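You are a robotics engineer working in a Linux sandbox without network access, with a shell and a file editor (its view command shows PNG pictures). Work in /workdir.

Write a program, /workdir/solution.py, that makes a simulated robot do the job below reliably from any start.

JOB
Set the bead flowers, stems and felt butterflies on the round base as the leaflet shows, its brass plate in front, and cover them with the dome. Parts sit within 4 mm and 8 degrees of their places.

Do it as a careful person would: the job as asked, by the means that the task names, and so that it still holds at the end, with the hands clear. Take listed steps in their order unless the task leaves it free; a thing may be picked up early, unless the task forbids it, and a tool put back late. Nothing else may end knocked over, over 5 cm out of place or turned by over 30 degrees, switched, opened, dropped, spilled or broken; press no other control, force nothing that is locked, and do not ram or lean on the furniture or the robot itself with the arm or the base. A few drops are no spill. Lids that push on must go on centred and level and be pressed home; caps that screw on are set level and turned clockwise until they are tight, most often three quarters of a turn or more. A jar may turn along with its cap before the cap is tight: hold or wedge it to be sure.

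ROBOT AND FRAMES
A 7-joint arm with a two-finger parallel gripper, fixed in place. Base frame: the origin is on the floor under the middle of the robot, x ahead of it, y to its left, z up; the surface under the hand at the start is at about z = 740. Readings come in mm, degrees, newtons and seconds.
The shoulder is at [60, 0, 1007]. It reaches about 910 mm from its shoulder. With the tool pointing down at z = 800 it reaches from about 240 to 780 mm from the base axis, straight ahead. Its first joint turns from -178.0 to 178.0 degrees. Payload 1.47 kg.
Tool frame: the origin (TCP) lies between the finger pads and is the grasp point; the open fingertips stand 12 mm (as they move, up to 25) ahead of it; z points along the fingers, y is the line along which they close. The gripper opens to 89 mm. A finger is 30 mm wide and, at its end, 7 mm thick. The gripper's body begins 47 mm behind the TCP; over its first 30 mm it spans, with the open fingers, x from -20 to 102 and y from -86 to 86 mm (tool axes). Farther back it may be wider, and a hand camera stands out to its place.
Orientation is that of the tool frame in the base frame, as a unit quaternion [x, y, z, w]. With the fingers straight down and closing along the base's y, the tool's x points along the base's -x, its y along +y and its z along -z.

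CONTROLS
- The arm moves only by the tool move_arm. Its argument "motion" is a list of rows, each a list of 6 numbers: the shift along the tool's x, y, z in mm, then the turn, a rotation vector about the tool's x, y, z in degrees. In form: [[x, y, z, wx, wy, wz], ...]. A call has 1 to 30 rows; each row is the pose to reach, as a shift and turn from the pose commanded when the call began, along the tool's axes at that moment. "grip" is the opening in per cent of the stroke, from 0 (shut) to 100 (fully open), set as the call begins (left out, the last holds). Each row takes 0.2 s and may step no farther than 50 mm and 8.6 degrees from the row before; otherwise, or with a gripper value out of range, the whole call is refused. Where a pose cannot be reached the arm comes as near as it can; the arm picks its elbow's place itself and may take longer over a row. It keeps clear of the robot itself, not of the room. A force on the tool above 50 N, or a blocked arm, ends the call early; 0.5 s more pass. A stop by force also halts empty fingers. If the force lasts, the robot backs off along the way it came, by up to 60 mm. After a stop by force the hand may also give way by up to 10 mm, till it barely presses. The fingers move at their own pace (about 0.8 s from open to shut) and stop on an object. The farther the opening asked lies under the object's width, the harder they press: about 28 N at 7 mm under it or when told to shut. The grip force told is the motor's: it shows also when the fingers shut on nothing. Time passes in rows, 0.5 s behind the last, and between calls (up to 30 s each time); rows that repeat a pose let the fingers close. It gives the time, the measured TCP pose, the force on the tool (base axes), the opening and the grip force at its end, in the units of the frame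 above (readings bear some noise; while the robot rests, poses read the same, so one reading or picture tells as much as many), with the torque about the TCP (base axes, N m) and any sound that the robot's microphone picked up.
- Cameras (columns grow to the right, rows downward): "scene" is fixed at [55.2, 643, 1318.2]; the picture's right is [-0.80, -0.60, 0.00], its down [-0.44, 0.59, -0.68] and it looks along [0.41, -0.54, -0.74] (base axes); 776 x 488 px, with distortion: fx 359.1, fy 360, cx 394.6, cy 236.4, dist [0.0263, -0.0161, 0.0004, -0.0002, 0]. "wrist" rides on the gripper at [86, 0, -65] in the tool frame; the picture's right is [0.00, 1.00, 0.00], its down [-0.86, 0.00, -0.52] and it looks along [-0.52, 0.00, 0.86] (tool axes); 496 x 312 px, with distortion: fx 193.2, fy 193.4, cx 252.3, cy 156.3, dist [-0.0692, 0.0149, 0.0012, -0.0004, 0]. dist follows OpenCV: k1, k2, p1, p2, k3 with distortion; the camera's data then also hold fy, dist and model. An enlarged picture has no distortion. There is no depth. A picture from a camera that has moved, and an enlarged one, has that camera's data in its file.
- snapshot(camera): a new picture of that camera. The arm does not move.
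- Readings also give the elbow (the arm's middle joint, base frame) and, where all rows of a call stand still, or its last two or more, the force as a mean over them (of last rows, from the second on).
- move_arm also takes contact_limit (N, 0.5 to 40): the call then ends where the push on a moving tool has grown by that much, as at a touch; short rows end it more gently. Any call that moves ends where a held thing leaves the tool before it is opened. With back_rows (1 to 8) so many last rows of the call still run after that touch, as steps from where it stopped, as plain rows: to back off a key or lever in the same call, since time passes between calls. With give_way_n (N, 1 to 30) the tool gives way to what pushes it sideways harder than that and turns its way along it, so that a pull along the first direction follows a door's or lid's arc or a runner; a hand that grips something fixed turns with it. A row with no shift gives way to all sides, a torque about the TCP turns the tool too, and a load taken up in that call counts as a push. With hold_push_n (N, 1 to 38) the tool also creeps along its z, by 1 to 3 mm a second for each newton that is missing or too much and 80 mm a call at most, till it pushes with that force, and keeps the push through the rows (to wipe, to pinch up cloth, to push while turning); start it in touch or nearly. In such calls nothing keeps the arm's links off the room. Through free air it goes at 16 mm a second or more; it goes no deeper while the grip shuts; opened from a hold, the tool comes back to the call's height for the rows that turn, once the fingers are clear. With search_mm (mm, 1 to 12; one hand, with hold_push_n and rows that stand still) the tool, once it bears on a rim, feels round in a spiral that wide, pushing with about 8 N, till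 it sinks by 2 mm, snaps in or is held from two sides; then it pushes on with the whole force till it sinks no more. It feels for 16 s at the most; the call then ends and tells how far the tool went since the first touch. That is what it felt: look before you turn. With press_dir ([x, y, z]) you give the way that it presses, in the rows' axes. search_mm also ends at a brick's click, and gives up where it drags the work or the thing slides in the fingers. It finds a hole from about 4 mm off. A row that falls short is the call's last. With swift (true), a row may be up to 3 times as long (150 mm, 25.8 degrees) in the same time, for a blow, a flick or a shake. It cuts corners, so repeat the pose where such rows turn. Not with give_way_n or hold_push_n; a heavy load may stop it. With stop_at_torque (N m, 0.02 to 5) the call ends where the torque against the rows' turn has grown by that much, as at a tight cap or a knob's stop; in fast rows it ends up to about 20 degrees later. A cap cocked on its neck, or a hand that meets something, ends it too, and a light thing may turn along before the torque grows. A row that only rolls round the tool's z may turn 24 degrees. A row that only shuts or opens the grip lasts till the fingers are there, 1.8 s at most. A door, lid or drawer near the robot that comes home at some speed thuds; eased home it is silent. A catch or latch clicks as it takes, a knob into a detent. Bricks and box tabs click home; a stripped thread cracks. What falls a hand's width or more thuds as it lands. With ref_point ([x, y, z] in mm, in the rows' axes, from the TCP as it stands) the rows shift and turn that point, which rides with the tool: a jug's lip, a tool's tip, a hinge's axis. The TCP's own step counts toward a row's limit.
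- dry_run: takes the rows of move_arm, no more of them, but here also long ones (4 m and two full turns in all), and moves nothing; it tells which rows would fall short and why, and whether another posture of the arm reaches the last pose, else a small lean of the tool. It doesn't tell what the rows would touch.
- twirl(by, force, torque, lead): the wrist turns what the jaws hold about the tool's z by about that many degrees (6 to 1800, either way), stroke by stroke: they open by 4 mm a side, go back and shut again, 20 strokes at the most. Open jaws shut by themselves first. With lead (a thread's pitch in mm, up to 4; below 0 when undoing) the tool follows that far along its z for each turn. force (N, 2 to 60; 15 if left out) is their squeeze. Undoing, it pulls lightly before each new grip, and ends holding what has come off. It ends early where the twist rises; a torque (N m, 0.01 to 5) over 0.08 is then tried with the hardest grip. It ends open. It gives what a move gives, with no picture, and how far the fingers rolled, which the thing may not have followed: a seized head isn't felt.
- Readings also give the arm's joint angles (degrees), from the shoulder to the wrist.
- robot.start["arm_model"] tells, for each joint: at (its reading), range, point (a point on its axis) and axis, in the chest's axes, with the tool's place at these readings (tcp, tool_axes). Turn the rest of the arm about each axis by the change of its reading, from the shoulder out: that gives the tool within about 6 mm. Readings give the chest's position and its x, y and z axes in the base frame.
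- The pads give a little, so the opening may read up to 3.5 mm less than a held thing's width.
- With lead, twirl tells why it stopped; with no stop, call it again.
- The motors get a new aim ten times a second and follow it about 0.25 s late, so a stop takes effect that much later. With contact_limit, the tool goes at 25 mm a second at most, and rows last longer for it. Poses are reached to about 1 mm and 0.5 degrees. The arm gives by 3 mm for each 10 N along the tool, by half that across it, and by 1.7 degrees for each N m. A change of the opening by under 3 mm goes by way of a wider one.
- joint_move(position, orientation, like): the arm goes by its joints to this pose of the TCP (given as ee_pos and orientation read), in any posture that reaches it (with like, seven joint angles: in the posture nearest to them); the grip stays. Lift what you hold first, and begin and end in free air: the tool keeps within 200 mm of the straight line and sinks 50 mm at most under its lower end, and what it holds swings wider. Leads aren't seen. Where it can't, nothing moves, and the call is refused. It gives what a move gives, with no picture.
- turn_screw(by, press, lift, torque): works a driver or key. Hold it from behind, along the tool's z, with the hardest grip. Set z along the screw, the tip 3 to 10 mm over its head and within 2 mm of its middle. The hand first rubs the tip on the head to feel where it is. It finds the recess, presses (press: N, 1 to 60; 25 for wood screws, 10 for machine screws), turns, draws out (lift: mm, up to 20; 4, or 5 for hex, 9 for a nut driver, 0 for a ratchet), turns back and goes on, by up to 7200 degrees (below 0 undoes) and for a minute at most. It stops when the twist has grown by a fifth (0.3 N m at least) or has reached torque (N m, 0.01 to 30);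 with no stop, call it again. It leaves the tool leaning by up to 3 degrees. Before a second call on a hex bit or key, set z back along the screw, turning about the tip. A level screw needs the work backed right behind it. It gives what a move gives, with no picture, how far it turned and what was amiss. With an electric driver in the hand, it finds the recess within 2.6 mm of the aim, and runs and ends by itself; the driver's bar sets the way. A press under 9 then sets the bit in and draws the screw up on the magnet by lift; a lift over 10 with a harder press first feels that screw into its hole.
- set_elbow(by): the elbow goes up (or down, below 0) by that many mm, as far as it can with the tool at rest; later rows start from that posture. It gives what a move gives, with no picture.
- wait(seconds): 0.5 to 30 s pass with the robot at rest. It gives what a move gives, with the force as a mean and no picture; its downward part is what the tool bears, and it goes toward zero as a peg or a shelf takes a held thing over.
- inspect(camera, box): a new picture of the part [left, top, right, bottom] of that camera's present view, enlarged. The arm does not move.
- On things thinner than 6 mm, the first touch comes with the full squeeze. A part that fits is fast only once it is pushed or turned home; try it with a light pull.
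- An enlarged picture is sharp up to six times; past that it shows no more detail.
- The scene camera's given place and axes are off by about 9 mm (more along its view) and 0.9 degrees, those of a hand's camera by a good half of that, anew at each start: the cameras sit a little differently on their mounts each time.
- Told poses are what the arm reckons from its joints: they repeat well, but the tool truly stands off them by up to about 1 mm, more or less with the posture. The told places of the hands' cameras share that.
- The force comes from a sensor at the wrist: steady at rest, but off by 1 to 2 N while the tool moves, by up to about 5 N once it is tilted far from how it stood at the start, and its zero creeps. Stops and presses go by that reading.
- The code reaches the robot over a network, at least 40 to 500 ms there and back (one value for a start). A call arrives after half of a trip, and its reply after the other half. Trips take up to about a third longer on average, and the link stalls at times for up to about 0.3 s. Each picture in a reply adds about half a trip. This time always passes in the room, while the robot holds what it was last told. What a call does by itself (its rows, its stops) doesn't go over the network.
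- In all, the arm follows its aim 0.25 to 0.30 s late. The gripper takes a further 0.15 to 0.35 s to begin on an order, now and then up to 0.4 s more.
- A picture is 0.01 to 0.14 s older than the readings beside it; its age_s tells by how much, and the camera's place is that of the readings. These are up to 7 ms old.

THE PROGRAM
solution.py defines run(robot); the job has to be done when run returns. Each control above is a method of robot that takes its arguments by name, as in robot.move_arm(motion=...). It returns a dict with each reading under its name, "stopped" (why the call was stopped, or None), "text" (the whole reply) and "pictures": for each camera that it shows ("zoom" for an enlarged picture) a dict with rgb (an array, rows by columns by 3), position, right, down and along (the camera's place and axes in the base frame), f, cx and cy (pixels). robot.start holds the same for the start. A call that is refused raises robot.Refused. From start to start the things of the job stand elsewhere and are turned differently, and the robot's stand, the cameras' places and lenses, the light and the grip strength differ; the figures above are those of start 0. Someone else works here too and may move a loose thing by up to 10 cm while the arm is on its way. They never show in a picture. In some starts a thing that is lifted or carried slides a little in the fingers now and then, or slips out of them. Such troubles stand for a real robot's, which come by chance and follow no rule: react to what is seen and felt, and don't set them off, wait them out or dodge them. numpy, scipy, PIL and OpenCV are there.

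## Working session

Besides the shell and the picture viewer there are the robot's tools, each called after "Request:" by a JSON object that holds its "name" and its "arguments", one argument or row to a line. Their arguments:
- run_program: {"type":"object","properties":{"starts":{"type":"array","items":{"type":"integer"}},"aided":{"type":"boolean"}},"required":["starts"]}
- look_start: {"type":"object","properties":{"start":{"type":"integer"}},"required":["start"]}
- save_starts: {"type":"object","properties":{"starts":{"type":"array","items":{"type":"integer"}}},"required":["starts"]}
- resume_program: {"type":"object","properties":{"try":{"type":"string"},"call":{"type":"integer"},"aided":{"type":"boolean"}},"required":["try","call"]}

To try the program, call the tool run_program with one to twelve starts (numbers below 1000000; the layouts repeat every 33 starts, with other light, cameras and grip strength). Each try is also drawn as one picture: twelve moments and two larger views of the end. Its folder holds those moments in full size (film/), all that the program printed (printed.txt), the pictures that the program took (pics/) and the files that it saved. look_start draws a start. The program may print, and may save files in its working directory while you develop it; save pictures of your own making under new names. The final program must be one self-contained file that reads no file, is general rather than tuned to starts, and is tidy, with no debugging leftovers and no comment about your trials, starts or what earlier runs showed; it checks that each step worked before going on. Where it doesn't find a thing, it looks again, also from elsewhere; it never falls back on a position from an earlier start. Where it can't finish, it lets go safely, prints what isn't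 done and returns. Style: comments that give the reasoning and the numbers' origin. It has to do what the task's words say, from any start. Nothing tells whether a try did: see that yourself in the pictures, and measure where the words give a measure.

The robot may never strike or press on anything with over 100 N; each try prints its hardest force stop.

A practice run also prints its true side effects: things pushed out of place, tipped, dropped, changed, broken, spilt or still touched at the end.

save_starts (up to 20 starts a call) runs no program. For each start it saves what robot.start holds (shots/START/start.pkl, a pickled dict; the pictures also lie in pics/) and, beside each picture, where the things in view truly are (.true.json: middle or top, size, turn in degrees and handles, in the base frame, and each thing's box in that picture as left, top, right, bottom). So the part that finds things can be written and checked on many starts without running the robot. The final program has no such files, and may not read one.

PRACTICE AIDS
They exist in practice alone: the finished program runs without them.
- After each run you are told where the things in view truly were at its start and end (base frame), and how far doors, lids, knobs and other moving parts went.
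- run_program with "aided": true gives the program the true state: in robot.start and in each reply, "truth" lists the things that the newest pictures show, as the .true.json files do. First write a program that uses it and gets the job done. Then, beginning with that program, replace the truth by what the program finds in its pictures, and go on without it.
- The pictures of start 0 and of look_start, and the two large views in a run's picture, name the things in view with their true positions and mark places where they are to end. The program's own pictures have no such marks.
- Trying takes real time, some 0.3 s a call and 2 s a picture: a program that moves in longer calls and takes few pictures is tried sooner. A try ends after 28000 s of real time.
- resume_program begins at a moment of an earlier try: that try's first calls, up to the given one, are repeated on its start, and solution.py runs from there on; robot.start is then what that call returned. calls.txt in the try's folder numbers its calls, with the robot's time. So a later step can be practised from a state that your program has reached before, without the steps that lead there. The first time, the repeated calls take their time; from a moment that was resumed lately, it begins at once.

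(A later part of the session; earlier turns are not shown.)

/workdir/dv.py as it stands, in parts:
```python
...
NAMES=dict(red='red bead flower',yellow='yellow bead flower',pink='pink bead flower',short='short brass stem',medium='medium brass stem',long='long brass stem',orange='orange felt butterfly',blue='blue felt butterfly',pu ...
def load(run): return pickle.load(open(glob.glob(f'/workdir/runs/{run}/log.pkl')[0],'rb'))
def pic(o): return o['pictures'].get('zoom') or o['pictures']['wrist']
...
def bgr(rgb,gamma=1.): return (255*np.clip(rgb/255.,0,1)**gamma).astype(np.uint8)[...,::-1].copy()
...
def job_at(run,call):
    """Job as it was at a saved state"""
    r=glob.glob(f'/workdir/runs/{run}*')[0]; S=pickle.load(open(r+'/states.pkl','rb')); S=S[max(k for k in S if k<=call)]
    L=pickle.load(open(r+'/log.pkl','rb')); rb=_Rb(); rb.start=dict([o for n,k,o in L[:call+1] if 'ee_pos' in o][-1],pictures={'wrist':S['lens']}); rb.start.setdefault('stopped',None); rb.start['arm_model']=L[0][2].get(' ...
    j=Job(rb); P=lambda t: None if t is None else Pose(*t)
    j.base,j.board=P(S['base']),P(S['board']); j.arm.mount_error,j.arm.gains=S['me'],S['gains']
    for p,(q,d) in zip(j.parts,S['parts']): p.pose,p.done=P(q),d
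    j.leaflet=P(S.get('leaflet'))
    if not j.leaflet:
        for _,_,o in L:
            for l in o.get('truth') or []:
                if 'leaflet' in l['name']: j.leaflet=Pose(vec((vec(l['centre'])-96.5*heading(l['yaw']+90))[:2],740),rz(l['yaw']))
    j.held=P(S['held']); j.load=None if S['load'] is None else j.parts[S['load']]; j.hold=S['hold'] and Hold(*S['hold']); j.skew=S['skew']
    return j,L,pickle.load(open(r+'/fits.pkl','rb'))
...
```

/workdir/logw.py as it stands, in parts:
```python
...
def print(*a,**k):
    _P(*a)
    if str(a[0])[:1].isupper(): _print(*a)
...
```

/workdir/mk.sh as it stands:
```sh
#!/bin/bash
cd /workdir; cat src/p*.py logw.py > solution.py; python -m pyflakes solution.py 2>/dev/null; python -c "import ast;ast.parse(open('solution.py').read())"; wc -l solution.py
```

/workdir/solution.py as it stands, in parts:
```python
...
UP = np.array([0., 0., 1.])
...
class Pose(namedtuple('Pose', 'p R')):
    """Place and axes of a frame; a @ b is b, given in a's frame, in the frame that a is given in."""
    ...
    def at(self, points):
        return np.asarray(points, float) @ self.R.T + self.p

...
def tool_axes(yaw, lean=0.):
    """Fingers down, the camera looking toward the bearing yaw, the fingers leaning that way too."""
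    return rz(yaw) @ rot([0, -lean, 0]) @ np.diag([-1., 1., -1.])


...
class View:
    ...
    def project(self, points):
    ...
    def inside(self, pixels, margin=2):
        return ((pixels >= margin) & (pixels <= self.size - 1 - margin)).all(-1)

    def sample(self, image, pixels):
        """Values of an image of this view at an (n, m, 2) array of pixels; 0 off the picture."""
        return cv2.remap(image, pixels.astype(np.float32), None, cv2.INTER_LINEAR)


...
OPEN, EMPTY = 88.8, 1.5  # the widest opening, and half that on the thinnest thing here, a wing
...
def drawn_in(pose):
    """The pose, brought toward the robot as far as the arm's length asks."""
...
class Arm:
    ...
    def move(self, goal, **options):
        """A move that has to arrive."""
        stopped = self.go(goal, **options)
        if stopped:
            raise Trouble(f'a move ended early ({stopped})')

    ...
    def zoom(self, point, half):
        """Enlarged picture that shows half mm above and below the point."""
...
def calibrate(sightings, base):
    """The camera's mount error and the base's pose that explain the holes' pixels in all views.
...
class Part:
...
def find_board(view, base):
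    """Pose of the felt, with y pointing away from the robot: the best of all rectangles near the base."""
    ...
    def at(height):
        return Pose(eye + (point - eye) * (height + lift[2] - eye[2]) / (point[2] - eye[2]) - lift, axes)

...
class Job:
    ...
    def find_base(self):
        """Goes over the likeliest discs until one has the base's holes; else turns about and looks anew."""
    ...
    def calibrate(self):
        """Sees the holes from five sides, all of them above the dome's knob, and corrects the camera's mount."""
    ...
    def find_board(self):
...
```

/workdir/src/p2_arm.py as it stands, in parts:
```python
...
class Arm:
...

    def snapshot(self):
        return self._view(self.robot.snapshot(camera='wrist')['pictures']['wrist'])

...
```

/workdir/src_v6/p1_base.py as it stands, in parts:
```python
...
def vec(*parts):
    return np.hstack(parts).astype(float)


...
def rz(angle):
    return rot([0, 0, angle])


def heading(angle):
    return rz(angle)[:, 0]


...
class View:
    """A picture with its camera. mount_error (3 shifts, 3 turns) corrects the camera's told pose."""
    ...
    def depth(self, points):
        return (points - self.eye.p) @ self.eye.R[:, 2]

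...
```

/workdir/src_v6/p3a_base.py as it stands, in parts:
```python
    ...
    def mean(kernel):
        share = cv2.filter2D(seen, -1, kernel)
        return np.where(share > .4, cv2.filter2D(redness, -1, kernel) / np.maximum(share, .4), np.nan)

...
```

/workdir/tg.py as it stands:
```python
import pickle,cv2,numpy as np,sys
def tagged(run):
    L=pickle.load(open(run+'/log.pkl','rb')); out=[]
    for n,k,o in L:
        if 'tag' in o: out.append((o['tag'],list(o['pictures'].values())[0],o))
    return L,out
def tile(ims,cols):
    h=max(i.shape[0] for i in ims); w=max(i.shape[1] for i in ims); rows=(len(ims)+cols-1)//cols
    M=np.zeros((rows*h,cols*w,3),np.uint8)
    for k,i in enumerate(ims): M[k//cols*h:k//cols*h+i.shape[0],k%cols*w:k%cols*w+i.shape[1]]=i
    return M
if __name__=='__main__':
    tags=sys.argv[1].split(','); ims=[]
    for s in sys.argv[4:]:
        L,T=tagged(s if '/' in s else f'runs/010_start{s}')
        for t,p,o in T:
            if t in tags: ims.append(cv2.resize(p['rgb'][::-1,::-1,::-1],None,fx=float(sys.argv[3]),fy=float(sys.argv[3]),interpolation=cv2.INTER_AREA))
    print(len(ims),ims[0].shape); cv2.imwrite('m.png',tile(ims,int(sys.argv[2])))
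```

Request:
{"name": "run_program", "arguments": {
  "starts": [103,215,265,244,176,140,146,201,243,208,275,238],
  "aided": true
}}

```text
start 103: the program ran to its end; ended at 626 s after 380 calls; force stops 0; side effects: none; picture: runs/030_start103/film.png
truly, at the start (base frame, mm): round walnut base middle [399.0, 460.0, 765.0], turned 47.0 degrees; red bead flower middle [498.0, 230.0, 765.0], turned -45.0 degrees; yellow bead flower middle [544.0, 184.0, 765.0], turned -45.0 degrees; pink bead flower middle [453.0, 276.0, 765.0], turned -45.0 degrees; short brass stem middle [201.0, 527.0, 776.0], turned -45.0 degrees; orange felt butterfly middle [283.0, 728.0, 781.0], turned -45.0 degrees; medium brass stem middle [163.0, 566.0, 788.0], turned -45.0 degrees; blue felt butterfly middle [251.0, 612.0, 781.0], turned -45.0 degrees; long brass stem middle [240.0, 488.0, 800.0], turned -45.0 degrees; purple felt butterfly middle [364.0, 647.0, 781.0], turned -45.0 degrees; clear display dome middle [622.0, 318.0, 831.0], turned -45.0 degrees; grey bead board middle [414.0, 449.0, 757.0], turned -45.0 degrees
truly, at the end (base frame, mm): round walnut base middle [398.0, 459.0, 765.0], turned -44.0 degrees; red bead flower middle [360.0, 421.0, 780.0], turned -115.0 degrees; yellow bead flower middle [387.0, 519.0, 780.0], turned -86.0 degrees; pink bead flower middle [458.0, 450.0, 780.0], turned -96.0 degrees; orange felt butterfly middle [411.0, 422.0, 822.0], turned -45.0 degrees; medium brass stem middle [359.0, 472.0, 802.0], turned -75.0 degrees; blue felt butterfly middle [359.0, 472.0, 846.0], turned -44.0 degrees; long brass stem middle [413.0, 475.0, 815.0], turned -64.0 degrees; purple felt butterfly middle [413.0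, 475.0, 871.0], turned -45.0 degrees; clear display dome middle [397.0, 460.0, 853.0], turned -14.0 degrees; grey bead board middle [414.0, 449.0, 757.0], turned -45.0 degrees; dome display leaflet middle [583.0, 661.0, 873.0], turned -46.0 degrees
Done: all parts are set and covered.

start 215: the program ran to its end; ended at 634 s after 401 calls; force stops 0; side effects: none; picture: runs/030_start215/film.png
truly, at the start (base frame, mm): round walnut base middle [414.0, 449.0, 765.0], turned -45.0 degrees; red bead flower middle [463.0, 195.0, 765.0], turned -45.0 degrees; yellow bead flower middle [509.0, 149.0, 765.0], turned -45.0 degrees; pink bead flower middle [417.0, 240.0, 765.0], turned -45.0 degrees; short brass stem middle [166.0, 491.0, 776.0], turned -45.0 degrees; orange felt butterfly middle [247.0, 693.0, 781.0], turned -45.0 degrees; medium brass stem middle [127.0, 530.0, 788.0], turned -45.0 degrees; blue felt butterfly middle [216.0, 576.0, 781.0], turned -45.0 degrees; long brass stem middle [205.0, 453.0, 800.0], turned -45.0 degrees; purple felt butterfly middle [329.0, 612.0, 781.0], turned -45.0 degrees; clear display dome middle [587.0, 283.0, 831.0], turned -45.0 degrees; grey bead board middle [378.0, 414.0, 757.0], turned -45.0 degrees
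truly, at the end (base frame, mm): round walnut base middle [414.0, 449.0, 765.0], turned -45.0 degrees; red bead flower middle [377.0, 412.0, 780.0], turned -30.0 degrees; yellow bead flower middle [403.0, 509.0, 780.0], turned 0.0 degrees; pink bead flower middle [474.0, 438.0, 780.0], turned 15.0 degrees; orange felt butterfly middle [426.0, 411.0, 822.0], turned -45.0 degrees; medium brass stem middle [375.0, 462.0, 802.0], turned -77.0 degrees; blue felt butterfly middle [375.0, 462.0, 846.0], turned -45.0 degrees; long brass stem middle [429.0, 465.0, 815.0], turned -78.0 degrees; purple felt butterfly middle [430.0, 465.0, 871.0], turned -45.0 degrees; clear display dome middle [414.0, 449.0, 853.0], turned -26.0 degrees; grey bead board middle [378.0, 414.0, 757.0], turned -45.0 degrees; dome display leaflet middle [569.0, 616.0, 873.0], turned -48.0 degrees
Trouble: a move ended early (stopped in row 10: the held thing left the tool; the commanded pose is now the measured one)
Trouble: a move ended early (stopped in row 5: the held thing left the tool; the commanded pose is now the measured one)
Done: all parts are set and covered.

start 265: the program ran to its end; ended at 606 s after 345 calls; force stops 0; side effects: none; picture: runs/030_start265/film.png
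truly, at the start (base frame, mm): round walnut base middle [449.0, 414.0, 765.0], turned -45.0 degrees; red bead flower middle [498.0, 159.0, 765.0], turned -45.0 degrees; yellow bead flower middle [544.0, 113.0, 765.0], turned -45.0 degrees; pink bead flower middle [453.0, 205.0, 765.0], turned -45.0 degrees; short brass stem middle [201.0, 456.0, 776.0], turned -45.0 degrees; orange felt butterfly middle [283.0, 658.0, 781.0], turned -45.0 degrees; medium brass stem middle [163.0, 495.0, 788.0], turned -45.0 degrees; blue felt butterfly middle [251.0, 541.0, 781.0], turned -45.0 degrees; long brass stem middle [240.0, 417.0, 800.0], turned -45.0 degrees; purple felt butterfly middle [364.0, 576.0, 781.0], turned -45.0 degrees; clear display dome middle [631.0, 230.0, 831.0], turned 38.0 degrees; grey bead board middle [414.0, 378.0, 757.0], turned -45.0 degrees
truly, at the end (base frame, mm): round walnut base middle [449.0, 414.0, 765.0], turned -45.0 degrees; red bead flower middle [411.0, 376.0, 780.0], turned -15.0 degrees; yellow bead flower middle [438.0, 474.0, 780.0], turned -8.0 degrees; pink bead flower middle [509.0, 403.0, 780.0], turned -15.0 degrees; orange felt butterfly middle [462.0, 375.0, 822.0], turned -45.0 degrees; blue felt butterfly middle [413.0, 428.0, 846.0], turned -45.0 degrees; purple felt butterfly middle [465.0, 430.0, 871.0], turned -45.0 degrees; clear display dome middle [450.0, 414.0, 853.0], turned 68.0 degrees; grey bead board middle [414.0, 378.0, 757.0], turned -45.0 degrees; dome display leaflet middle [637.0, 558.0, 873.0], turned -46.0 degrees
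Done: all parts are set and covered.

start 244: the program ran to its end; ended at 564 s after 345 calls; force stops 0; side effects: none; picture: runs/030_start244/film.png
truly, at the start (base frame, mm): round walnut base middle [484.0, 449.0, 765.0], turned -45.0 degrees; red bead flower middle [534.0, 195.0, 765.0], turned -45.0 degrees; yellow bead flower middle [580.0, 149.0, 765.0], turned -45.0 degrees; pink bead flower middle [498.0, 250.0, 765.0], turned -7.0 degrees; short brass stem middle [237.0, 491.0, 776.0], turned -45.0 degrees; orange felt butterfly middle [318.0, 693.0, 781.0], turned -45.0 degrees; medium brass stem middle [198.0, 530.0, 788.0], turned -45.0 degrees; blue felt butterfly middle [286.0, 576.0, 781.0], turned -45.0 degrees; long brass stem middle [276.0, 453.0, 800.0], turned -45.0 degrees; purple felt butterfly middle [400.0, 612.0, 781.0], turned -45.0 degrees; clear display dome middle [658.0, 283.0, 831.0], turned -45.0 degrees; grey bead board middle [449.0, 414.0, 757.0], turned -45.0 degrees; dome display leaflet middle [689.0, 573.0, 873.0], turned -44.0 degrees
truly, at the end (base frame, mm): round walnut base middle [484.0, 449.0, 765.0], turned -45.0 degrees; red bead flower middle [447.0, 412.0, 780.0], turned -30.0 degrees; yellow bead flower middle [474.0, 509.0, 780.0], turned 15.0 degrees; pink bead flower middle [545.0, 439.0, 780.0], turned 4.0 degrees; short brass stem middle [497.0, 411.0, 790.0], turned -57.0 degrees; orange felt butterfly middle [497.0, 411.0, 822.0], turned -45.0 degrees; medium brass stem middle [446.0, 462.0, 802.0], turned -76.0 degrees; blue felt butterfly middle [446.0, 462.0, 846.0], turned -45.0 degrees; long brass stem middle [500.0, 465.0, 815.0], turned -63.0 degrees; purple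 felt butterfly middle [501.0, 465.0, 871.0], turned -45.0 degrees; clear display dome middle [485.0, 450.0, 853.0], turned -30.0 degrees; grey bead board middle [449.0, 414.0, 757.0], turned -45.0 degrees; dome display leaflet middle [689.0, 573.0, 873.0], turned -44.0 degrees
Done: all parts are set and covered.

start 176: the program ran to its end; ended at 699 s after 344 calls; force stops 0; side effects: none; picture: runs/030_start176/film.png
truly, at the start (base frame, mm): round walnut base middle [484.0, 520.0, 765.0], turned -45.0 degrees; red bead flower middle [534.0, 265.0, 765.0], turned -45.0 degrees; yellow bead flower middle [567.0, 209.0, 765.0], turned -148.0 degrees; pink bead flower middle [488.0, 311.0, 765.0], turned -45.0 degrees; short brass stem middle [237.0, 562.0, 776.0], turned -45.0 degrees; orange felt butterfly middle [318.0, 764.0, 781.0], turned -45.0 degrees; medium brass stem middle [198.0, 601.0, 788.0], turned -45.0 degrees; blue felt butterfly middle [286.0, 647.0, 781.0], turned -45.0 degrees; long brass stem middle [276.0, 523.0, 800.0], turned -45.0 degrees; purple felt butterfly middle [399.0, 682.0, 781.0], turned -45.0 degrees; clear display dome middle [658.0, 354.0, 831.0], turned -45.0 degrees
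truly, at the end (base frame, mm): round walnut base middle [484.0, 520.0, 765.0], turned -45.0 degrees; red bead flower middle [447.0, 483.0, 780.0], turned -30.0 degrees; yellow bead flower middle [474.0, 580.0, 780.0], turned -119.0 degrees; pink bead flower middle [544.0, 509.0, 780.0], turned -30.0 degrees; orange felt butterfly middle [498.0, 481.0, 822.0], turned -45.0 degrees; medium brass stem middle [446.0, 532.0, 802.0], turned -75.0 degrees; blue felt butterfly middle [446.0, 532.0, 846.0], turned -45.0 degrees; long brass stem middle [500.0, 536.0, 815.0], turned -58.0 degrees; purple felt butterfly middle [500.0, 536.0, 871.0], turned -45.0 degrees; clear display dome middle [485.0, 520.0, 853.0], turned -15.0 degrees; grey bead board middle [449.0, 484.0, 757.0], turned -45.0 degrees; dome display leaflet middle [680.0, 648.0, 873.0], turned -44.0 degrees
Done: all parts are set and covered.

start 140: the program ran to its end; ended at 724 s after 418 calls; force stops 0; side effects: none; picture: runs/030_start140/film.png
truly, at the start (base frame, mm): round walnut base middle [387.0, 437.0, 765.0], turned -146.0 degrees; red bead flower middle [463.0, 195.0, 765.0], turned -45.0 degrees; yellow bead flower middle [509.0, 149.0, 765.0], turned -45.0 degrees; pink bead flower middle [417.0, 240.0, 765.0], turned -45.0 degrees; short brass stem middle [166.0, 491.0, 776.0], turned -45.0 degrees; orange felt butterfly middle [247.0, 693.0, 781.0], turned -45.0 degrees; medium brass stem middle [127.0, 530.0, 788.0], turned -45.0 degrees; blue felt butterfly middle [216.0, 576.0, 781.0], turned -45.0 degrees; long brass stem middle [205.0, 453.0, 800.0], turned -45.0 degrees; purple felt butterfly middle [329.0, 612.0, 781.0], turned -45.0 degrees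; clear display dome middle [587.0, 283.0, 831.0], turned -45.0 degrees; grey bead board middle [378.0, 414.0, 757.0], turned -45.0 degrees
truly, at the end (base frame, mm): round walnut base middle [387.0, 442.0, 765.0], turned -47.0 degrees; red bead flower middle [348.0, 405.0, 780.0], turned 55.0 degrees; yellow bead flower middle [378.0, 502.0, 780.0], turned 117.0 degrees; pink bead flower middle [446.0, 430.0, 780.0], turned 84.0 degrees; orange felt butterfly middle [398.0, 403.0, 822.0], turned -47.0 degrees; medium brass stem middle [349.0, 455.0, 802.0], turned -76.0 degrees; blue felt butterfly middle [349.0, 455.0, 846.0], turned -46.0 degrees; long brass stem middle [402.0, 457.0, 815.0], turned -65.0 degrees; purple felt butterfly middle [403.0, 458.0, 871.0], turned -47.0 degrees; clear display dome middle [387.0, 441.0, 853.0], turned -31.0 degrees; grey bead board middle [378.0, 414.0, 757.0], turned -45.0 degrees; dome display leaflet middle [545.0, 646.0, 873.0], turned -43.0 degrees
Done: all parts are set and covered.

start 146: the program ran to its end; ended at 678 s after 418 calls; force stops 0; side effects: none; picture: runs/030_start146/film.png
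truly, at the start (base frame, mm): round walnut base middle [393.0, 375.0, 765.0], turned 137.0 degrees; red bead flower middle [498.0, 159.0, 765.0], turned -45.0 degrees; yellow bead flower middle [561.0, 103.0, 765.0], turned 85.0 degrees; pink bead flower middle [453.0, 205.0, 765.0], turned -45.0 degrees; short brass stem middle [205.0, 471.0, 776.0], turned 43.0 degrees; orange felt butterfly middle [283.0, 658.0, 781.0], turned -45.0 degrees; medium brass stem middle [163.0, 495.0, 788.0], turned -45.0 degrees; blue felt butterfly middle [251.0, 541.0, 781.0], turned -45.0 degrees; long brass stem middle [240.0, 417.0, 800.0], turned -45.0 degrees; purple felt butterfly middle [364.0, 576.0, 781.0], turned -45.0 degrees; clear display dome middle [622.0, 248.0, 831.0], turned -45.0 degrees; grey bead board middle [414.0, 378.0, 757.0], turned -45.0 degrees; dome display leaflet middle [625.0, 563.0, 873.0], turned -48.0 degrees
truly, at the end (base frame, mm): round walnut base middle [396.0, 374.0, 765.0], turned -44.0 degrees; red bead flower middle [359.0, 335.0, 780.0], turned 148.0 degrees; yellow bead flower middle [385.0, 434.0, 780.0], turned -65.0 degrees; pink bead flower middle [456.0, 363.0, 780.0], turned 143.0 degrees; short brass stem middle [409.0, 336.0, 790.0], turned -1.0 degrees; orange felt butterfly middle [409.0, 336.0, 822.0], turned -45.0 degrees; medium brass stem middle [358.0, 386.0, 802.0], turned -75.0 degrees; blue felt butterfly middle [358.0, 386.0, 846.0], turned -45.0 degrees; long brass stem middle [411.0, 389.0, 815.0], turned -60.0 degrees; purple felt butterfly middle [412.0, 390.0, 871.0], turned -45.0 degrees; clear display dome middle [397.0, 373.0, 853.0], turned -14.0 degrees; grey bead board middle [414.0, 378.0,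 757.0], turned -45.0 degrees; dome display leaflet middle [625.0, 563.0, 873.0], turned -48.0 degrees
Done: all parts are set and covered.

start 201: the program ran to its end; ended at 664 s after 347 calls; force stops 0; side effects: none; picture: runs/030_start201/film.png
truly, at the start (base frame, mm): round walnut base middle [449.0, 343.0, 765.0], turned -45.0 degrees; red bead flower middle [499.0, 88.0, 765.0], turned -45.0 degrees; yellow bead flower middle [544.0, 43.0, 765.0], turned -45.0 degrees; pink bead flower middle [442.0, 142.0, 765.0], turned 179.0 degrees; short brass stem middle [201.0, 385.0, 776.0], turned -45.0 degrees; orange felt butterfly middle [283.0, 587.0, 781.0], turned -45.0 degrees; medium brass stem middle [163.0, 424.0, 788.0], turned -45.0 degrees; blue felt butterfly middle [251.0, 470.0, 781.0], turned -45.0 degrees; long brass stem middle [240.0, 347.0, 800.0], turned -45.0 degrees; purple felt butterfly middle [364.0, 506.0, 781.0], turned -45.0 degrees; clear display dome middle [622.0, 177.0, 831.0], turned -45.0 degrees; grey bead board middle [414.0, 308.0, 757.0], turned -45.0 degrees
truly, at the end (base frame, mm): round walnut base middle [449.0, 343.0, 765.0], turned -45.0 degrees; red bead flower middle [412.0, 306.0, 780.0], turned -14.0 degrees; yellow bead flower middle [438.0, 403.0, 780.0], turned 0.0 degrees; pink bead flower middle [509.0, 332.0, 780.0], turned -166.0 degrees; orange felt butterfly middle [462.0, 305.0, 822.0], turned -45.0 degrees; medium brass stem middle [411.0, 356.0, 802.0], turned -76.0 degrees; blue felt butterfly middle [412.0, 356.0, 846.0], turned -45.0 degrees; long brass stem middle [464.0, 359.0, 815.0], turned -62.0 degrees; purple felt butterfly middle [464.0, 359.0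, 871.0], turned -45.0 degrees; clear display dome middle [449.0, 344.0, 853.0], turned -15.0 degrees; grey bead board middle [414.0, 308.0, 757.0], turned -45.0 degrees; dome display leaflet middle [661.0, 465.0, 873.0], turned -43.0 degrees
Done: all parts are set and covered.

start 243: the program ran to its end; ended at 574 s after 346 calls; force stops 0; side effects: none; picture: runs/030_start243/film.png
truly, at the start (base frame, mm): round walnut base middle [484.0, 520.0, 765.0], turned -45.0 degrees; red bead flower middle [534.0, 265.0, 765.0], turned -45.0 degrees; yellow bead flower middle [560.0, 218.0, 765.0], turned -168.0 degrees; pink bead flower middle [488.0, 311.0, 765.0], turned -45.0 degrees; short brass stem middle [237.0, 562.0, 776.0], turned -45.0 degrees; orange felt butterfly middle [318.0, 764.0, 781.0], turned -45.0 degrees; medium brass stem middle [198.0, 601.0, 788.0], turned -45.0 degrees; blue felt butterfly middle [286.0, 647.0, 781.0], turned -45.0 degrees; long brass stem middle [276.0, 523.0, 800.0], turned -45.0 degrees; purple felt butterfly middle [399.0, 682.0, 781.0], turned -45.0 degrees; clear display dome middle [658.0, 354.0, 831.0], turned -45.0 degrees; grey bead board middle [449.0, 484.0, 757.0], turned -45.0 degrees
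truly, at the end (base frame, mm): round walnut base middle [484.0, 520.0, 765.0], turned -45.0 degrees; red bead flower middle [447.0, 482.0, 780.0], turned -30.0 degrees; yellow bead flower middle [474.0, 580.0, 780.0], turned -137.0 degrees; pink bead flower middle [544.0, 509.0, 780.0], turned -45.0 degrees; orange felt butterfly middle [497.0, 482.0, 822.0], turned -45.0 degrees; medium brass stem middle [446.0, 533.0, 802.0], turned -63.0 degrees; blue felt butterfly middle [447.0, 533.0, 846.0], turned -45.0 degrees; long brass stem middle [500.0, 536.0, 815.0], turned -62.0 degrees; purple felt butterfly middle [500.0, 536.0, 871.0], turned -45.0 degrees; clear display dome middle [485.0, 520.0, 853.0], turned -15.0 degrees; grey bead board middle [449.0, 484.0, 757.0], turned -45.0 degrees; dome display leaflet middle [629.0, 688.0, 873.0], turned -46.0 degrees
Done: all parts are set and covered.

start 208: the program ran to its end; ended at 687 s after 390 calls; force stops 0; side effects: none; picture: runs/030_start208/film.png
truly, at the start (base frame, mm): round walnut base middle [378.0, 414.0, 765.0], turned -45.0 degrees; red bead flower middle [428.0, 159.0, 765.0], turned -45.0 degrees; yellow bead flower middle [474.0, 113.0, 765.0], turned -45.0 degrees; pink bead flower middle [364.0, 214.0, 765.0], turned -162.0 degrees; short brass stem middle [117.0, 443.0, 776.0], turned -139.0 degrees; orange felt butterfly middle [212.0, 658.0, 781.0], turned -45.0 degrees; medium brass stem middle [92.0, 495.0, 788.0], turned -45.0 degrees; blue felt butterfly middle [180.0, 541.0, 781.0], turned -45.0 degrees; long brass stem middle [170.0, 417.0, 800.0], turned -45.0 degrees; purple felt butterfly middle [293.0, 576.0, 781.0], turned -45.0 degrees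; clear display dome middle [551.0, 248.0, 831.0], turned -45.0 degrees; grey bead board middle [343.0, 378.0, 757.0], turned -45.0 degrees; dome display leaflet middle [589.0, 515.0, 873.0], turned -46.0 degrees
truly, at the end (base frame, mm): round walnut base middle [378.0, 414.0, 765.0], turned -45.0 degrees; red bead flower middle [340.0, 376.0, 780.0], turned -30.0 degrees; yellow bead flower middle [367.0, 473.0, 780.0], turned 0.0 degrees; pink bead flower middle [438.0, 403.0, 780.0], turned -150.0 degrees; short brass stem middle [391.0, 376.0, 790.0], turned -175.0 degrees; orange felt butterfly middle [391.0, 375.0, 822.0], turned -45.0 degrees; medium brass stem middle [340.0, 426.0, 802.0], turned -73.0 degrees; blue felt butterfly middle [341.0, 426.0, 846.0], turned -46.0 degrees; long brass stem middle [393.0, 429.0, 815.0], turned -62.0 degrees; purple felt butterfly middle [394.0, 429.0, 871.0], turned -45.0 degrees; clear display dome middle [379.0, 414.0, 853.0], turned -15.0 degrees; grey bead board middle [343.0, 378.0, 757.0], turned -45.0 degrees; dome display leaflet middle [589.0, 515.0, 873.0], turned -46.0 degrees
Done: all parts are set and covered.

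start 275: the program ran to its end; ended at 639 s after 355 calls; force stops 0; side effects: none; picture: runs/030_start275/film.png
truly, at the start (base frame, mm): round walnut base middle [484.0, 520.0, 765.0], turned -45.0 degrees; red bead flower middle [534.0, 265.0, 765.0], turned -45.0 degrees; yellow bead flower middle [567.0, 209.0, 765.0], turned -148.0 degrees; pink bead flower middle [488.0, 311.0, 765.0], turned -45.0 degrees; short brass stem middle [237.0, 562.0, 776.0], turned -45.0 degrees; orange felt butterfly middle [318.0, 764.0, 781.0], turned -45.0 degrees; medium brass stem middle [198.0, 601.0, 788.0], turned -45.0 degrees; blue felt butterfly middle [286.0, 647.0, 781.0], turned -45.0 degrees; long brass stem middle [276.0, 523.0, 800.0], turned -45.0 degrees; purple felt butterfly middle [399.0, 682.0, 781.0], turned -45.0 degrees; clear display dome middle [658.0, 354.0, 831.0], turned -45.0 degrees
truly, at the end (base frame, mm): round walnut base middle [484.0, 520.0, 765.0], turned -45.0 degrees; red bead flower middle [447.0, 482.0, 780.0], turned -30.0 degrees; yellow bead flower middle [474.0, 580.0, 780.0], turned -119.0 degrees; pink bead flower middle [544.0, 509.0, 780.0], turned -30.0 degrees; short brass stem middle [497.0, 482.0, 790.0], turned -60.0 degrees; orange felt butterfly middle [498.0, 482.0, 822.0], turned -45.0 degrees; medium brass stem middle [446.0, 533.0, 802.0], turned -60.0 degrees; blue felt butterfly middle [446.0, 533.0, 846.0], turned -45.0 degrees; long brass stem middle [500.0, 536.0, 815.0], turned -61.0 degrees; purple felt butterfly middle [500.0, 535.0, 871.0], turned -45.0 degrees; clear display dome middle [485.0, 519.0, 853.0], turned -15.0 degrees; grey bead board middle [449.0, 484.0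, 757.0], turned -45.0 degrees; dome display leaflet middle [680.0, 648.0, 873.0], turned -44.0 degrees
Done: all parts are set and covered.

start 238: the program ran to its end; ended at 875 s after 417 calls; force stops 0; side effects: none; picture: runs/030_start238/film.png
truly, at the start (base frame, mm): round walnut base middle [520.0, 414.0, 765.0], turned -45.0 degrees; red bead flower middle [569.0, 159.0, 765.0], turned -45.0 degrees; yellow bead flower middle [619.0, 97.0, 765.0], turned 147.0 degrees; pink bead flower middle [512.0, 221.0, 765.0], turned -21.0 degrees; short brass stem middle [272.0, 456.0, 776.0], turned -45.0 degrees; orange felt butterfly middle [354.0, 658.0, 781.0], turned -45.0 degrees; medium brass stem middle [233.0, 495.0, 788.0], turned -45.0 degrees; blue felt butterfly middle [322.0, 541.0, 781.0], turned -45.0 degrees; long brass stem middle [311.0, 417.0, 800.0], turned -45.0 degrees; purple felt butterfly middle [435.0, 576.0, 781.0], turned -45.0 degrees; clear display dome middle [693.0, 248.0, 831.0], turned -45.0 degrees
truly, at the end (base frame, mm): round walnut base middle [520.0, 414.0, 765.0], turned -45.0 degrees; red bead flower middle [482.0, 377.0, 780.0], turned -15.0 degrees; yellow bead flower middle [509.0, 473.0, 780.0], turned -166.0 degrees; pink bead flower middle [580.0, 403.0, 780.0], turned 42.0 degrees; orange felt butterfly middle [533.0, 375.0, 822.0], turned -45.0 degrees; medium brass stem middle [481.0, 427.0, 802.0], turned 58.0 degrees; blue felt butterfly middle [482.0, 427.0, 846.0], turned -45.0 degrees; long brass stem middle [535.0, 429.0, 815.0], turned -64.0 degrees; purple felt butterfly middle [536.0, 429.0, 871.0], turned -45.0 degrees; clear display dome middle [521.0,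 413.0, 853.0], turned -15.0 degrees; grey bead board middle [484.0, 378.0, 757.0], turned -45.0 degrees; dome display leaflet middle [670.0, 587.0, 873.0], turned -48.0 degrees
Trouble: a move ended early (stopped in row 11: the held thing left the tool; the commanded pose is now the measured one)
Done: all parts are set and covered.
```

```bash
cd /workdir; python tf.py 030
for r in runs/030_*; do echo "$r $(grep '^check' $r/trace.txt | awk '{printf "%s ", $(NF>10&&$3=="dome"?4:($3=="dome"?4:5))}') | enter misses: $(grep '^enter' $r/trace.txt | awk '$5>0' | wc -l)"; done
```

```text
030_start103 | turn 1 | red 1.2/0 | yel 0.7/0 | pin 0.6/0 | sho 1.0/0 | med 1.1/0 | lon 0.3/0 | ora 1.0/0/-1 | blu 1.1/0/0 | pur 0.3/0/-1 | dom 1.4/0
030_start140 | turn -2 | red 0.9/0 | yel 0.7/0 | pin 1.0/0 | sho 0.6/0 | med 1.1/0 | lon 1.1/0 | ora 0.6/0/0 | blu 1.1/0/1 | pur 1.0/0/0 | dom 1.0/0
   moved yellow bead flower calls 126 127 [449. 436. 780.] [446. 460. 780.] tilt 0
   moved clear display dome calls 384 385 [587. 283. 831.] [561. 336. 831.] tilt 0
030_start146 | turn 1 | red 0.9/0 | yel 0.7/0 | pin 1.5/0 | sho 0.4/0 | med 0.4/0 | lon 0.9/0 | ora 0.4/0/-1 | blu 0.4/0/-1 | pur 0.7/0/-1 | dom 1.4/0
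   moved pink bead flower calls 162 163 [436. 329. 780.] [450. 346. 780.] tilt 0
030_start176 | turn 0 | red 0.7/0 | yel 0.6/0 | pin 0.4/0 | sho 0.9/0 | med 0.8/0 | lon 0.6/0 | ora 1.5/0/0 | blu 0.8/0/0 | pur 0.6/0/0 | dom 1.0/0
030_start201 | turn 0 | red 0.7/0 | yel 0.4/0 | pin 0.4/0 | sho 0.3/0 | med 0.3/0 | lon 0.7/0 | ora 0.3/0/0 | blu 1.2/0/0 | pur 0.7/0/0 | dom 1.0/0
030_start208 | turn 0 | red 0.7/0 | yel 1.2/0 | pin 0.4/0 | sho 0.3/0 | med 0.8/0 | lon 0.8/0 | ora 0.9/0/0 | blu 1.4/0/-1 | pur 0.7/0/0 | dom 1.0/0
030_start215 | turn 0 | red 0.7/0 | yel 0.4/0 | pin 0.4/0 | sho 0.8/0 | med 0.9/0 | lon 0.7/0 | ora 0.8/0/0 | blu 0.9/0/0 | pur 0.6/0/0 | dom 0.0/0
   moved long brass stem calls 227 228 [205. 452. 822.] [209. 452. 800.] tilt 5
   moved clear display dome calls 367 368 [587. 283. 831.] [543. 274. 831.] tilt 0
030_start238 | turn 0 | red 0.7/0 | yel 1.2/0 | pin 0.4/0 | sho 1.1/0 | med 0.9/0 | lon 0.8/0 | ora 0.9/0/0 | blu 0.3/0/0 | pur 0.7/0/0 | dom 1.4/0
030_start243 | turn 0 | red 0.7/0 | yel 0.6/0 | pin 0.4/0 | sho 0.3/0 | med 0.3/0 | lon 0.6/0 | ora 0.3/0/0 | blu 1.2/0/0 | pur 0.6/0/0 | dom 1.0/0
030_start244 | turn 0 | red 0.7/0 | yel 0.6/0 | pin 1.1/0 | sho 0.3/0 | med 0.3/0 | lon 0.6/0 | ora 0.3/0/0 | blu 0.3/0/0 | pur 1.5/0/0 | dom 1.4/0
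030_start265 | turn 0 | red 0.7/0 | yel 0.4/0 | pin 0.4/0 | sho 0.9/0 | med 1.2/2 | lon 0.7/0 | ora 0.9/0/0 | blu 2.5/2/0 | pur 0.6/0/0 | dom 1.0/0
030_start275 | turn 0 | red 0.7/0 | yel 0.6/0 | pin 0.4/0 | sho 0.3/0 | med 0.3/0 | lon 0.6/0 | ora 1.3/0/0 | blu 0.3/0/0 | pur 0.7/0/0 | dom 1.4/0
runs/030_start103 0.5 0.54 0.36 0.19 0.4 0.56 0.21 0.25 0.38 0.11  | enter misses: 1
runs/030_start140 0.15 0.26 0.26 0.18 0.04 1.04 0.3 0.27 0.69 0.25 0.35 0.17  | enter misses: 1
runs/030_start146 0.22 0.24 0.43 0.19 0.21 0.18 0.26 0.25 1.54 0.12 0.24  | enter misses: 1
runs/030_start176 0.4 0.48 0.45 0.55 0.27 0.41 0.13 0.11 0.38 0.04  | enter misses: 0
runs/030_start201 0.33 0.29 0.52 0.16 0.2 0.39 0.11 0.23 0.36 0.09  | enter misses: 0
runs/030_start208 0.34 0.24 0.4 0.21 0.69 0.27 0.42 0.17 0.65 0.83 0.18 0.26 0.14  | enter misses: 0
runs/030_start215 0.33 0.18 0.22 0.16 0.13 0.3 0.24 0.15 0.58 0.23  | enter misses: 1
runs/030_start238 0.37 0.36 0.39 0.14 0.36 0.49 0.53 0.16 0.17 0.09  | enter misses: 2
runs/030_start243 0.43 0.4 0.51 0.39 0.36 0.43 0.16 0.24 0.48 0.08  | enter misses: 1
runs/030_start244 0.15 0.11 0.17 0.1 0.15 0.28 0.45 0.47 0.34 0.26  | enter misses: 0
runs/030_start265 0.2 0.16 0.29 0.15 0.07 0.17 0.24 0.6 0.17 0.41  | enter misses: 0
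runs/030_start275 0.4 0.4 0.52 0.3 0.26 0.62 0.34 0.23 0.3 0.47 0.14  | enter misses: 0
```

View /workdir/runs/030_start146/film.png

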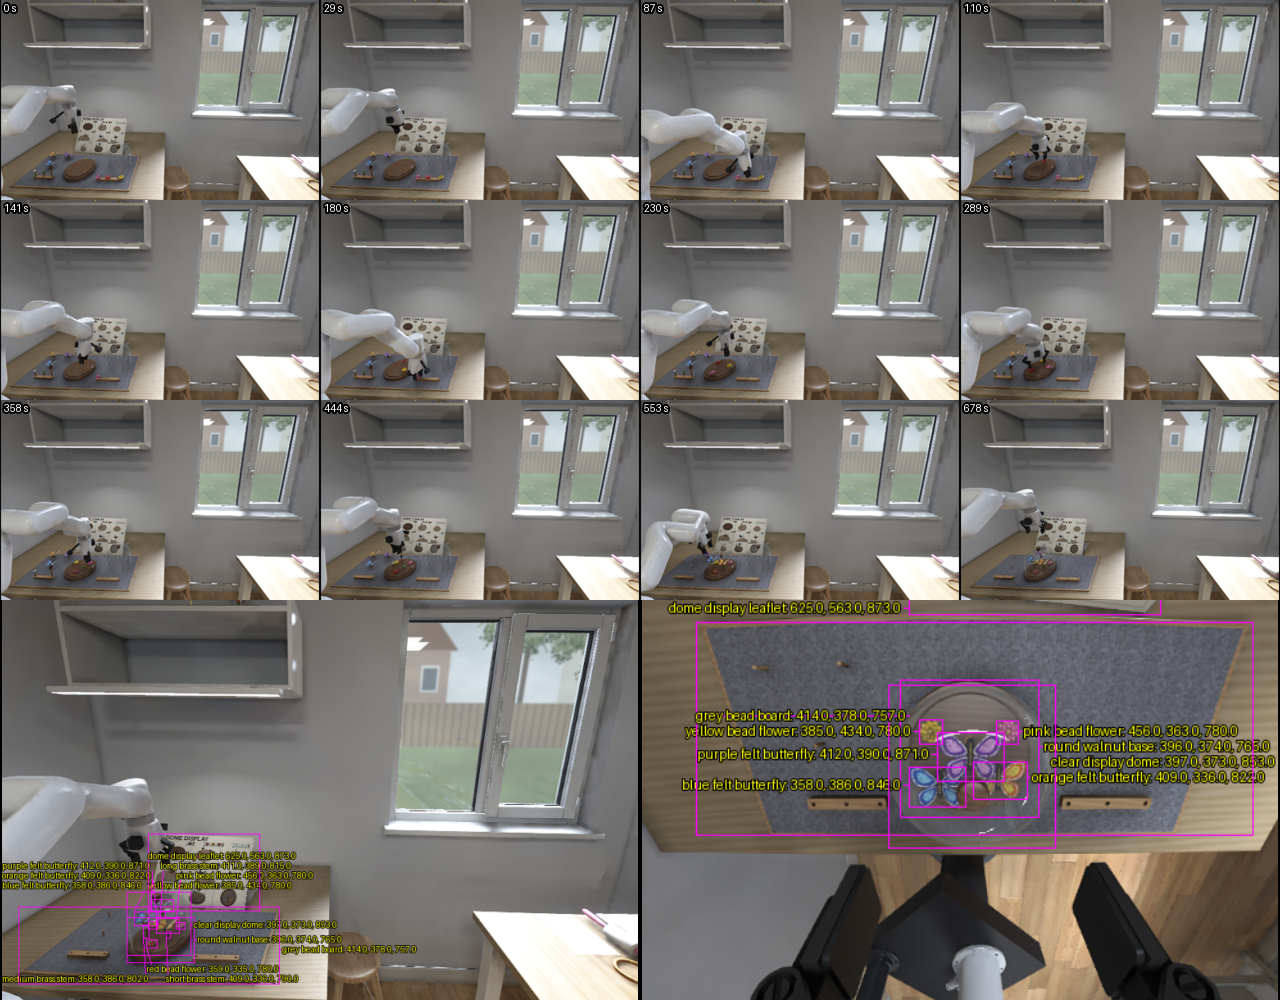

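```bash
cd /workdir; ls pics | head -30
```

```text
(no output)
```

```bash
cd /workdir && ls runs | head -30; ls runs/001*/pics runs/002*/pics 2>/dev/null | head -60
```

```text
002_start1
004_start4
005_start0
006_start0
007_start0
007_start5
007_start8
008_start5
009_start5
010_start10
010_start11
010_start15
010_start2
010_start20
010_start3
011_start0
012_start5
013_start3
013_start5
014_start1
014_start3
015_start14
015_start18
015_start4
015_start8
016_start4
017_start0
017_start10
017_start11
017_start12
runs/002_start1/pics:
000_scene.json
000_scene.png
000_wrist.json
000_wrist.png
```

```bash
cd /workdir && ls runs/002_start1 runs/004_start4 runs/005_start0 | head -60; ls *.png; python - <<'E'
import pickle,glob,cv2,numpy as np
for r in ('002_start1','004_start4'):
    for f in glob.glob(f'runs/{r}/*.pkl'):
        L=pickle.load(open(f,'rb'))
        print(f,type(L),len(L))
E
```

```text
runs/002_start1:
pics

runs/004_start4:
pics

runs/005_start0:
calls.txt
film
film.png
pics
printed.txt
solution.py
m.png
m2.png
m3.png
m_36.png
m_46.png
```

```bash
cd /workdir && cat src/p*.py > solution.py && cat >> solution.py <<'E'


def run(robot):
    job = Job(robot)
    job.find_base(); job.calibrate(); job.find_board()
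    arm, L = job.arm, job.leaflet
    arm.move(drawn_in(Pose(L.at([0, -150, 0]) * [1, 1, 0] + 960 * UP, tool_axes(L.yaw + 90, 50))), opening=OPEN)
    out = np.zeros((1040, 1480, 3), np.float32); W = np.zeros((1040, 1480, 1), np.float32)
    u, v = np.meshgrid(np.linspace(-212, 212, 1480), np.linspace(300, 0, 1040))
    P = L.at(np.stack([u, .497 * v, 2 + .865 * v], -1))
    for a in (-140, 0, 140):
        for b in (50, 150, 250):
            view = arm.zoom(L.at([a, .497 * b, .865 * b]), 60)
            px = view.project(P); w = (view.inside(px) / (1e-3 + ((u - a) ** 2 + (v - b) ** 2) / 100) ** 4)[..., None]
            out += view.sample(view.rgb, px) * w; W += w
    cv2.imwrite('leaf.png', np.clip(out / np.maximum(W, 1e-30), 0, 255).astype(np.uint8)[..., ::-1])
E
```

```text
(no output)
```

Request:
{"name": "run_program", "arguments": {
  "starts": [239],
  "aided": true
}}

```text
start 239: the program ran to its end; ended at 56 s after 31 calls; force stops 0; side effects: none; picture: runs/031_start239/film.png
truly, at the start (base frame, mm): round walnut base middle [387.0, 437.0, 765.0], turned -146.0 degrees; red bead flower middle [463.0, 194.0, 765.0], turned -45.0 degrees; yellow bead flower middle [509.0, 148.0, 765.0], turned -45.0 degrees; pink bead flower middle [417.0, 240.0, 765.0], turned -45.0 degrees; short brass stem middle [166.0, 491.0, 776.0], turned -45.0 degrees; orange felt butterfly middle [248.0, 693.0, 781.0], turned -45.0 degrees; medium brass stem middle [127.0, 530.0, 788.0], turned -45.0 degrees; blue felt butterfly middle [216.0, 576.0, 781.0], turned -45.0 degrees; long brass stem middle [205.0, 453.0, 800.0], turned -45.0 degrees; purple felt butterfly middle [329.0, 612.0, 781.0], turned -45.0 degrees; clear display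 dome middle [587.0, 283.0, 831.0], turned -45.0 degrees; grey bead board middle [378.0, 414.0, 757.0], turned -45.0 degrees
truly, at the end (base frame, mm): round walnut base middle [387.0, 437.0, 765.0], turned -146.0 degrees; red bead flower middle [463.0, 194.0, 765.0], turned -45.0 degrees; yellow bead flower middle [509.0, 148.0, 765.0], turned -45.0 degrees; pink bead flower middle [417.0, 240.0, 765.0], turned -45.0 degrees; short brass stem middle [166.0, 491.0, 776.0], turned -45.0 degrees; orange felt butterfly middle [248.0, 693.0, 781.0], turned -45.0 degrees; medium brass stem middle [127.0, 530.0, 788.0], turned -45.0 degrees; blue felt butterfly middle [216.0, 576.0, 781.0], turned -45.0 degrees; long brass stem middle [205.0, 453.0, 800.0], turned -45.0 degrees; purple felt butterfly middle [329.0, 612.0, 781.0], turned -45.0 degrees; clear display dome middle [587.0, 283.0, 831.0], turned -45.0 degrees; grey bead board middle [378.0, 414.0, 757.0], turned -45.0 degrees; dome display leaflet middle [545.0, 646.0, 873.0], turned -43.0 degrees
cal [-0.15  0.44 -1.91  0.92  0.48  0.15] [387.25 437.79 780.4 ] -145.52 0.041
leaflet (array([-40., 184., -10.]), -42)
```

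```bash
cd /workdir && ./mk.sh; ls runs/031_start239
```

```text
2224 solution.py
calls.txt
film
film.png
leaf.png
pics
printed.txt
solution.py
```

View /workdir/runs/031_start239/leaf.png

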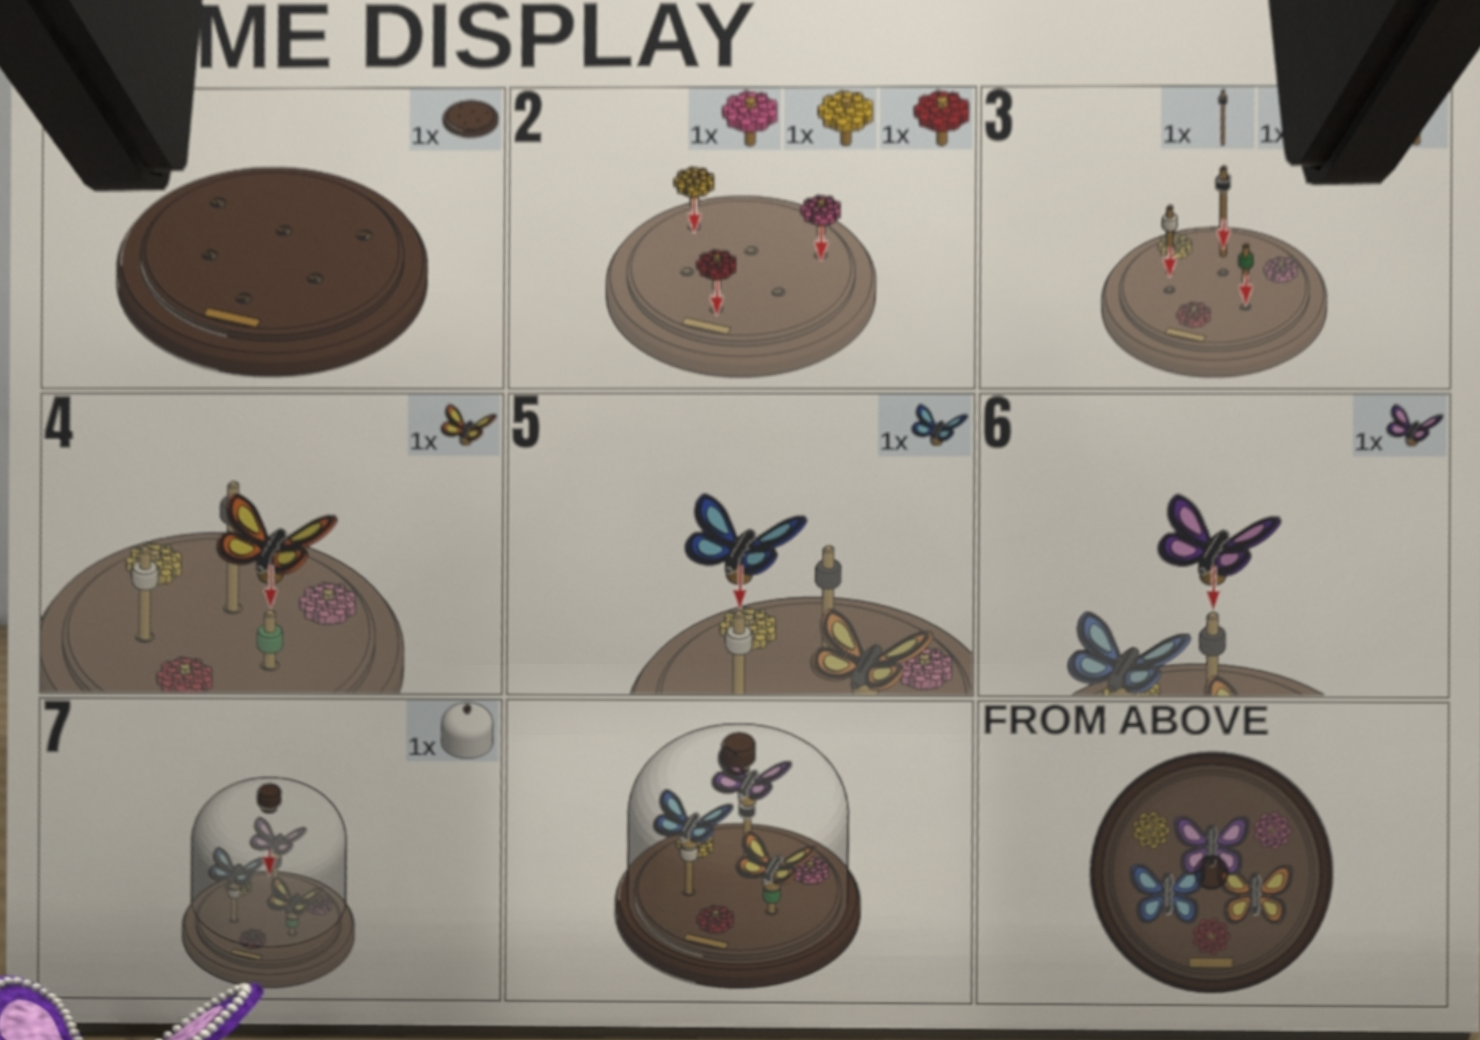

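```bash
cd /workdir && cat > t50.py <<'E'
from dv import *
ims={}
for r in sorted(glob.glob('runs/02[134]_start*')+glob.glob('runs/030_start*')+glob.glob('runs/020_start*'))[::-1]:
    n=int(r.split('start')[1])%33
    if n in ims: continue
    try: S=pickle.load(open(r+'/states.pkl','rb')); S=S[min(S)]
    except Exception: continue
    L=pickle.load(open(r+'/log.pkl','rb'))
    T=[l for _,_,o in L for l in o.get('truth') or [] if 'leaflet' in l['name']]
    if not T or not S['board']: continue
    l=T[0]; Lp=Pose(vec((vec(l['centre'])-96.5*heading(l['yaw']+90))[:2],740),rz(l['yaw']))
    u,v=np.meshgrid(np.linspace(-70,210,250),np.linspace(105,0,94)); P=Lp.at(np.stack([u,.497*v,2+.865*v],-1)); best=(0,None)
    for i,(nm,k,o) in enumerate(L[:70]):
        if nm in('snapshot','inspect') or i==0:
            w=View(pic(o),S['me']); px=w.project(P); sc=w.inside(px).mean()**4*w.f[0]/max(w.depth(P[47,125]),50)*(w.depth(P).min()>50)
            if sc>best[0]: best=sc,w.sample(w.rgb,px)
    im=bgr(best[1]*190/np.percentile(best[1],80)); cv2.putText(im,str(n),(2,12),0,.45,(0,0,255)); ims[n]=im
print(sorted(ims)); cv2.imwrite('m.png',tile([ims[k] for k in sorted(ims)],4))
E
python t50.py
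```

```text
[0, 1, 2, 3, 4, 5, 6, 7, 8, 9, 10, 11, 12, 13, 14, 15, 16, 17, 18, 19, 20, 21, 22]
```

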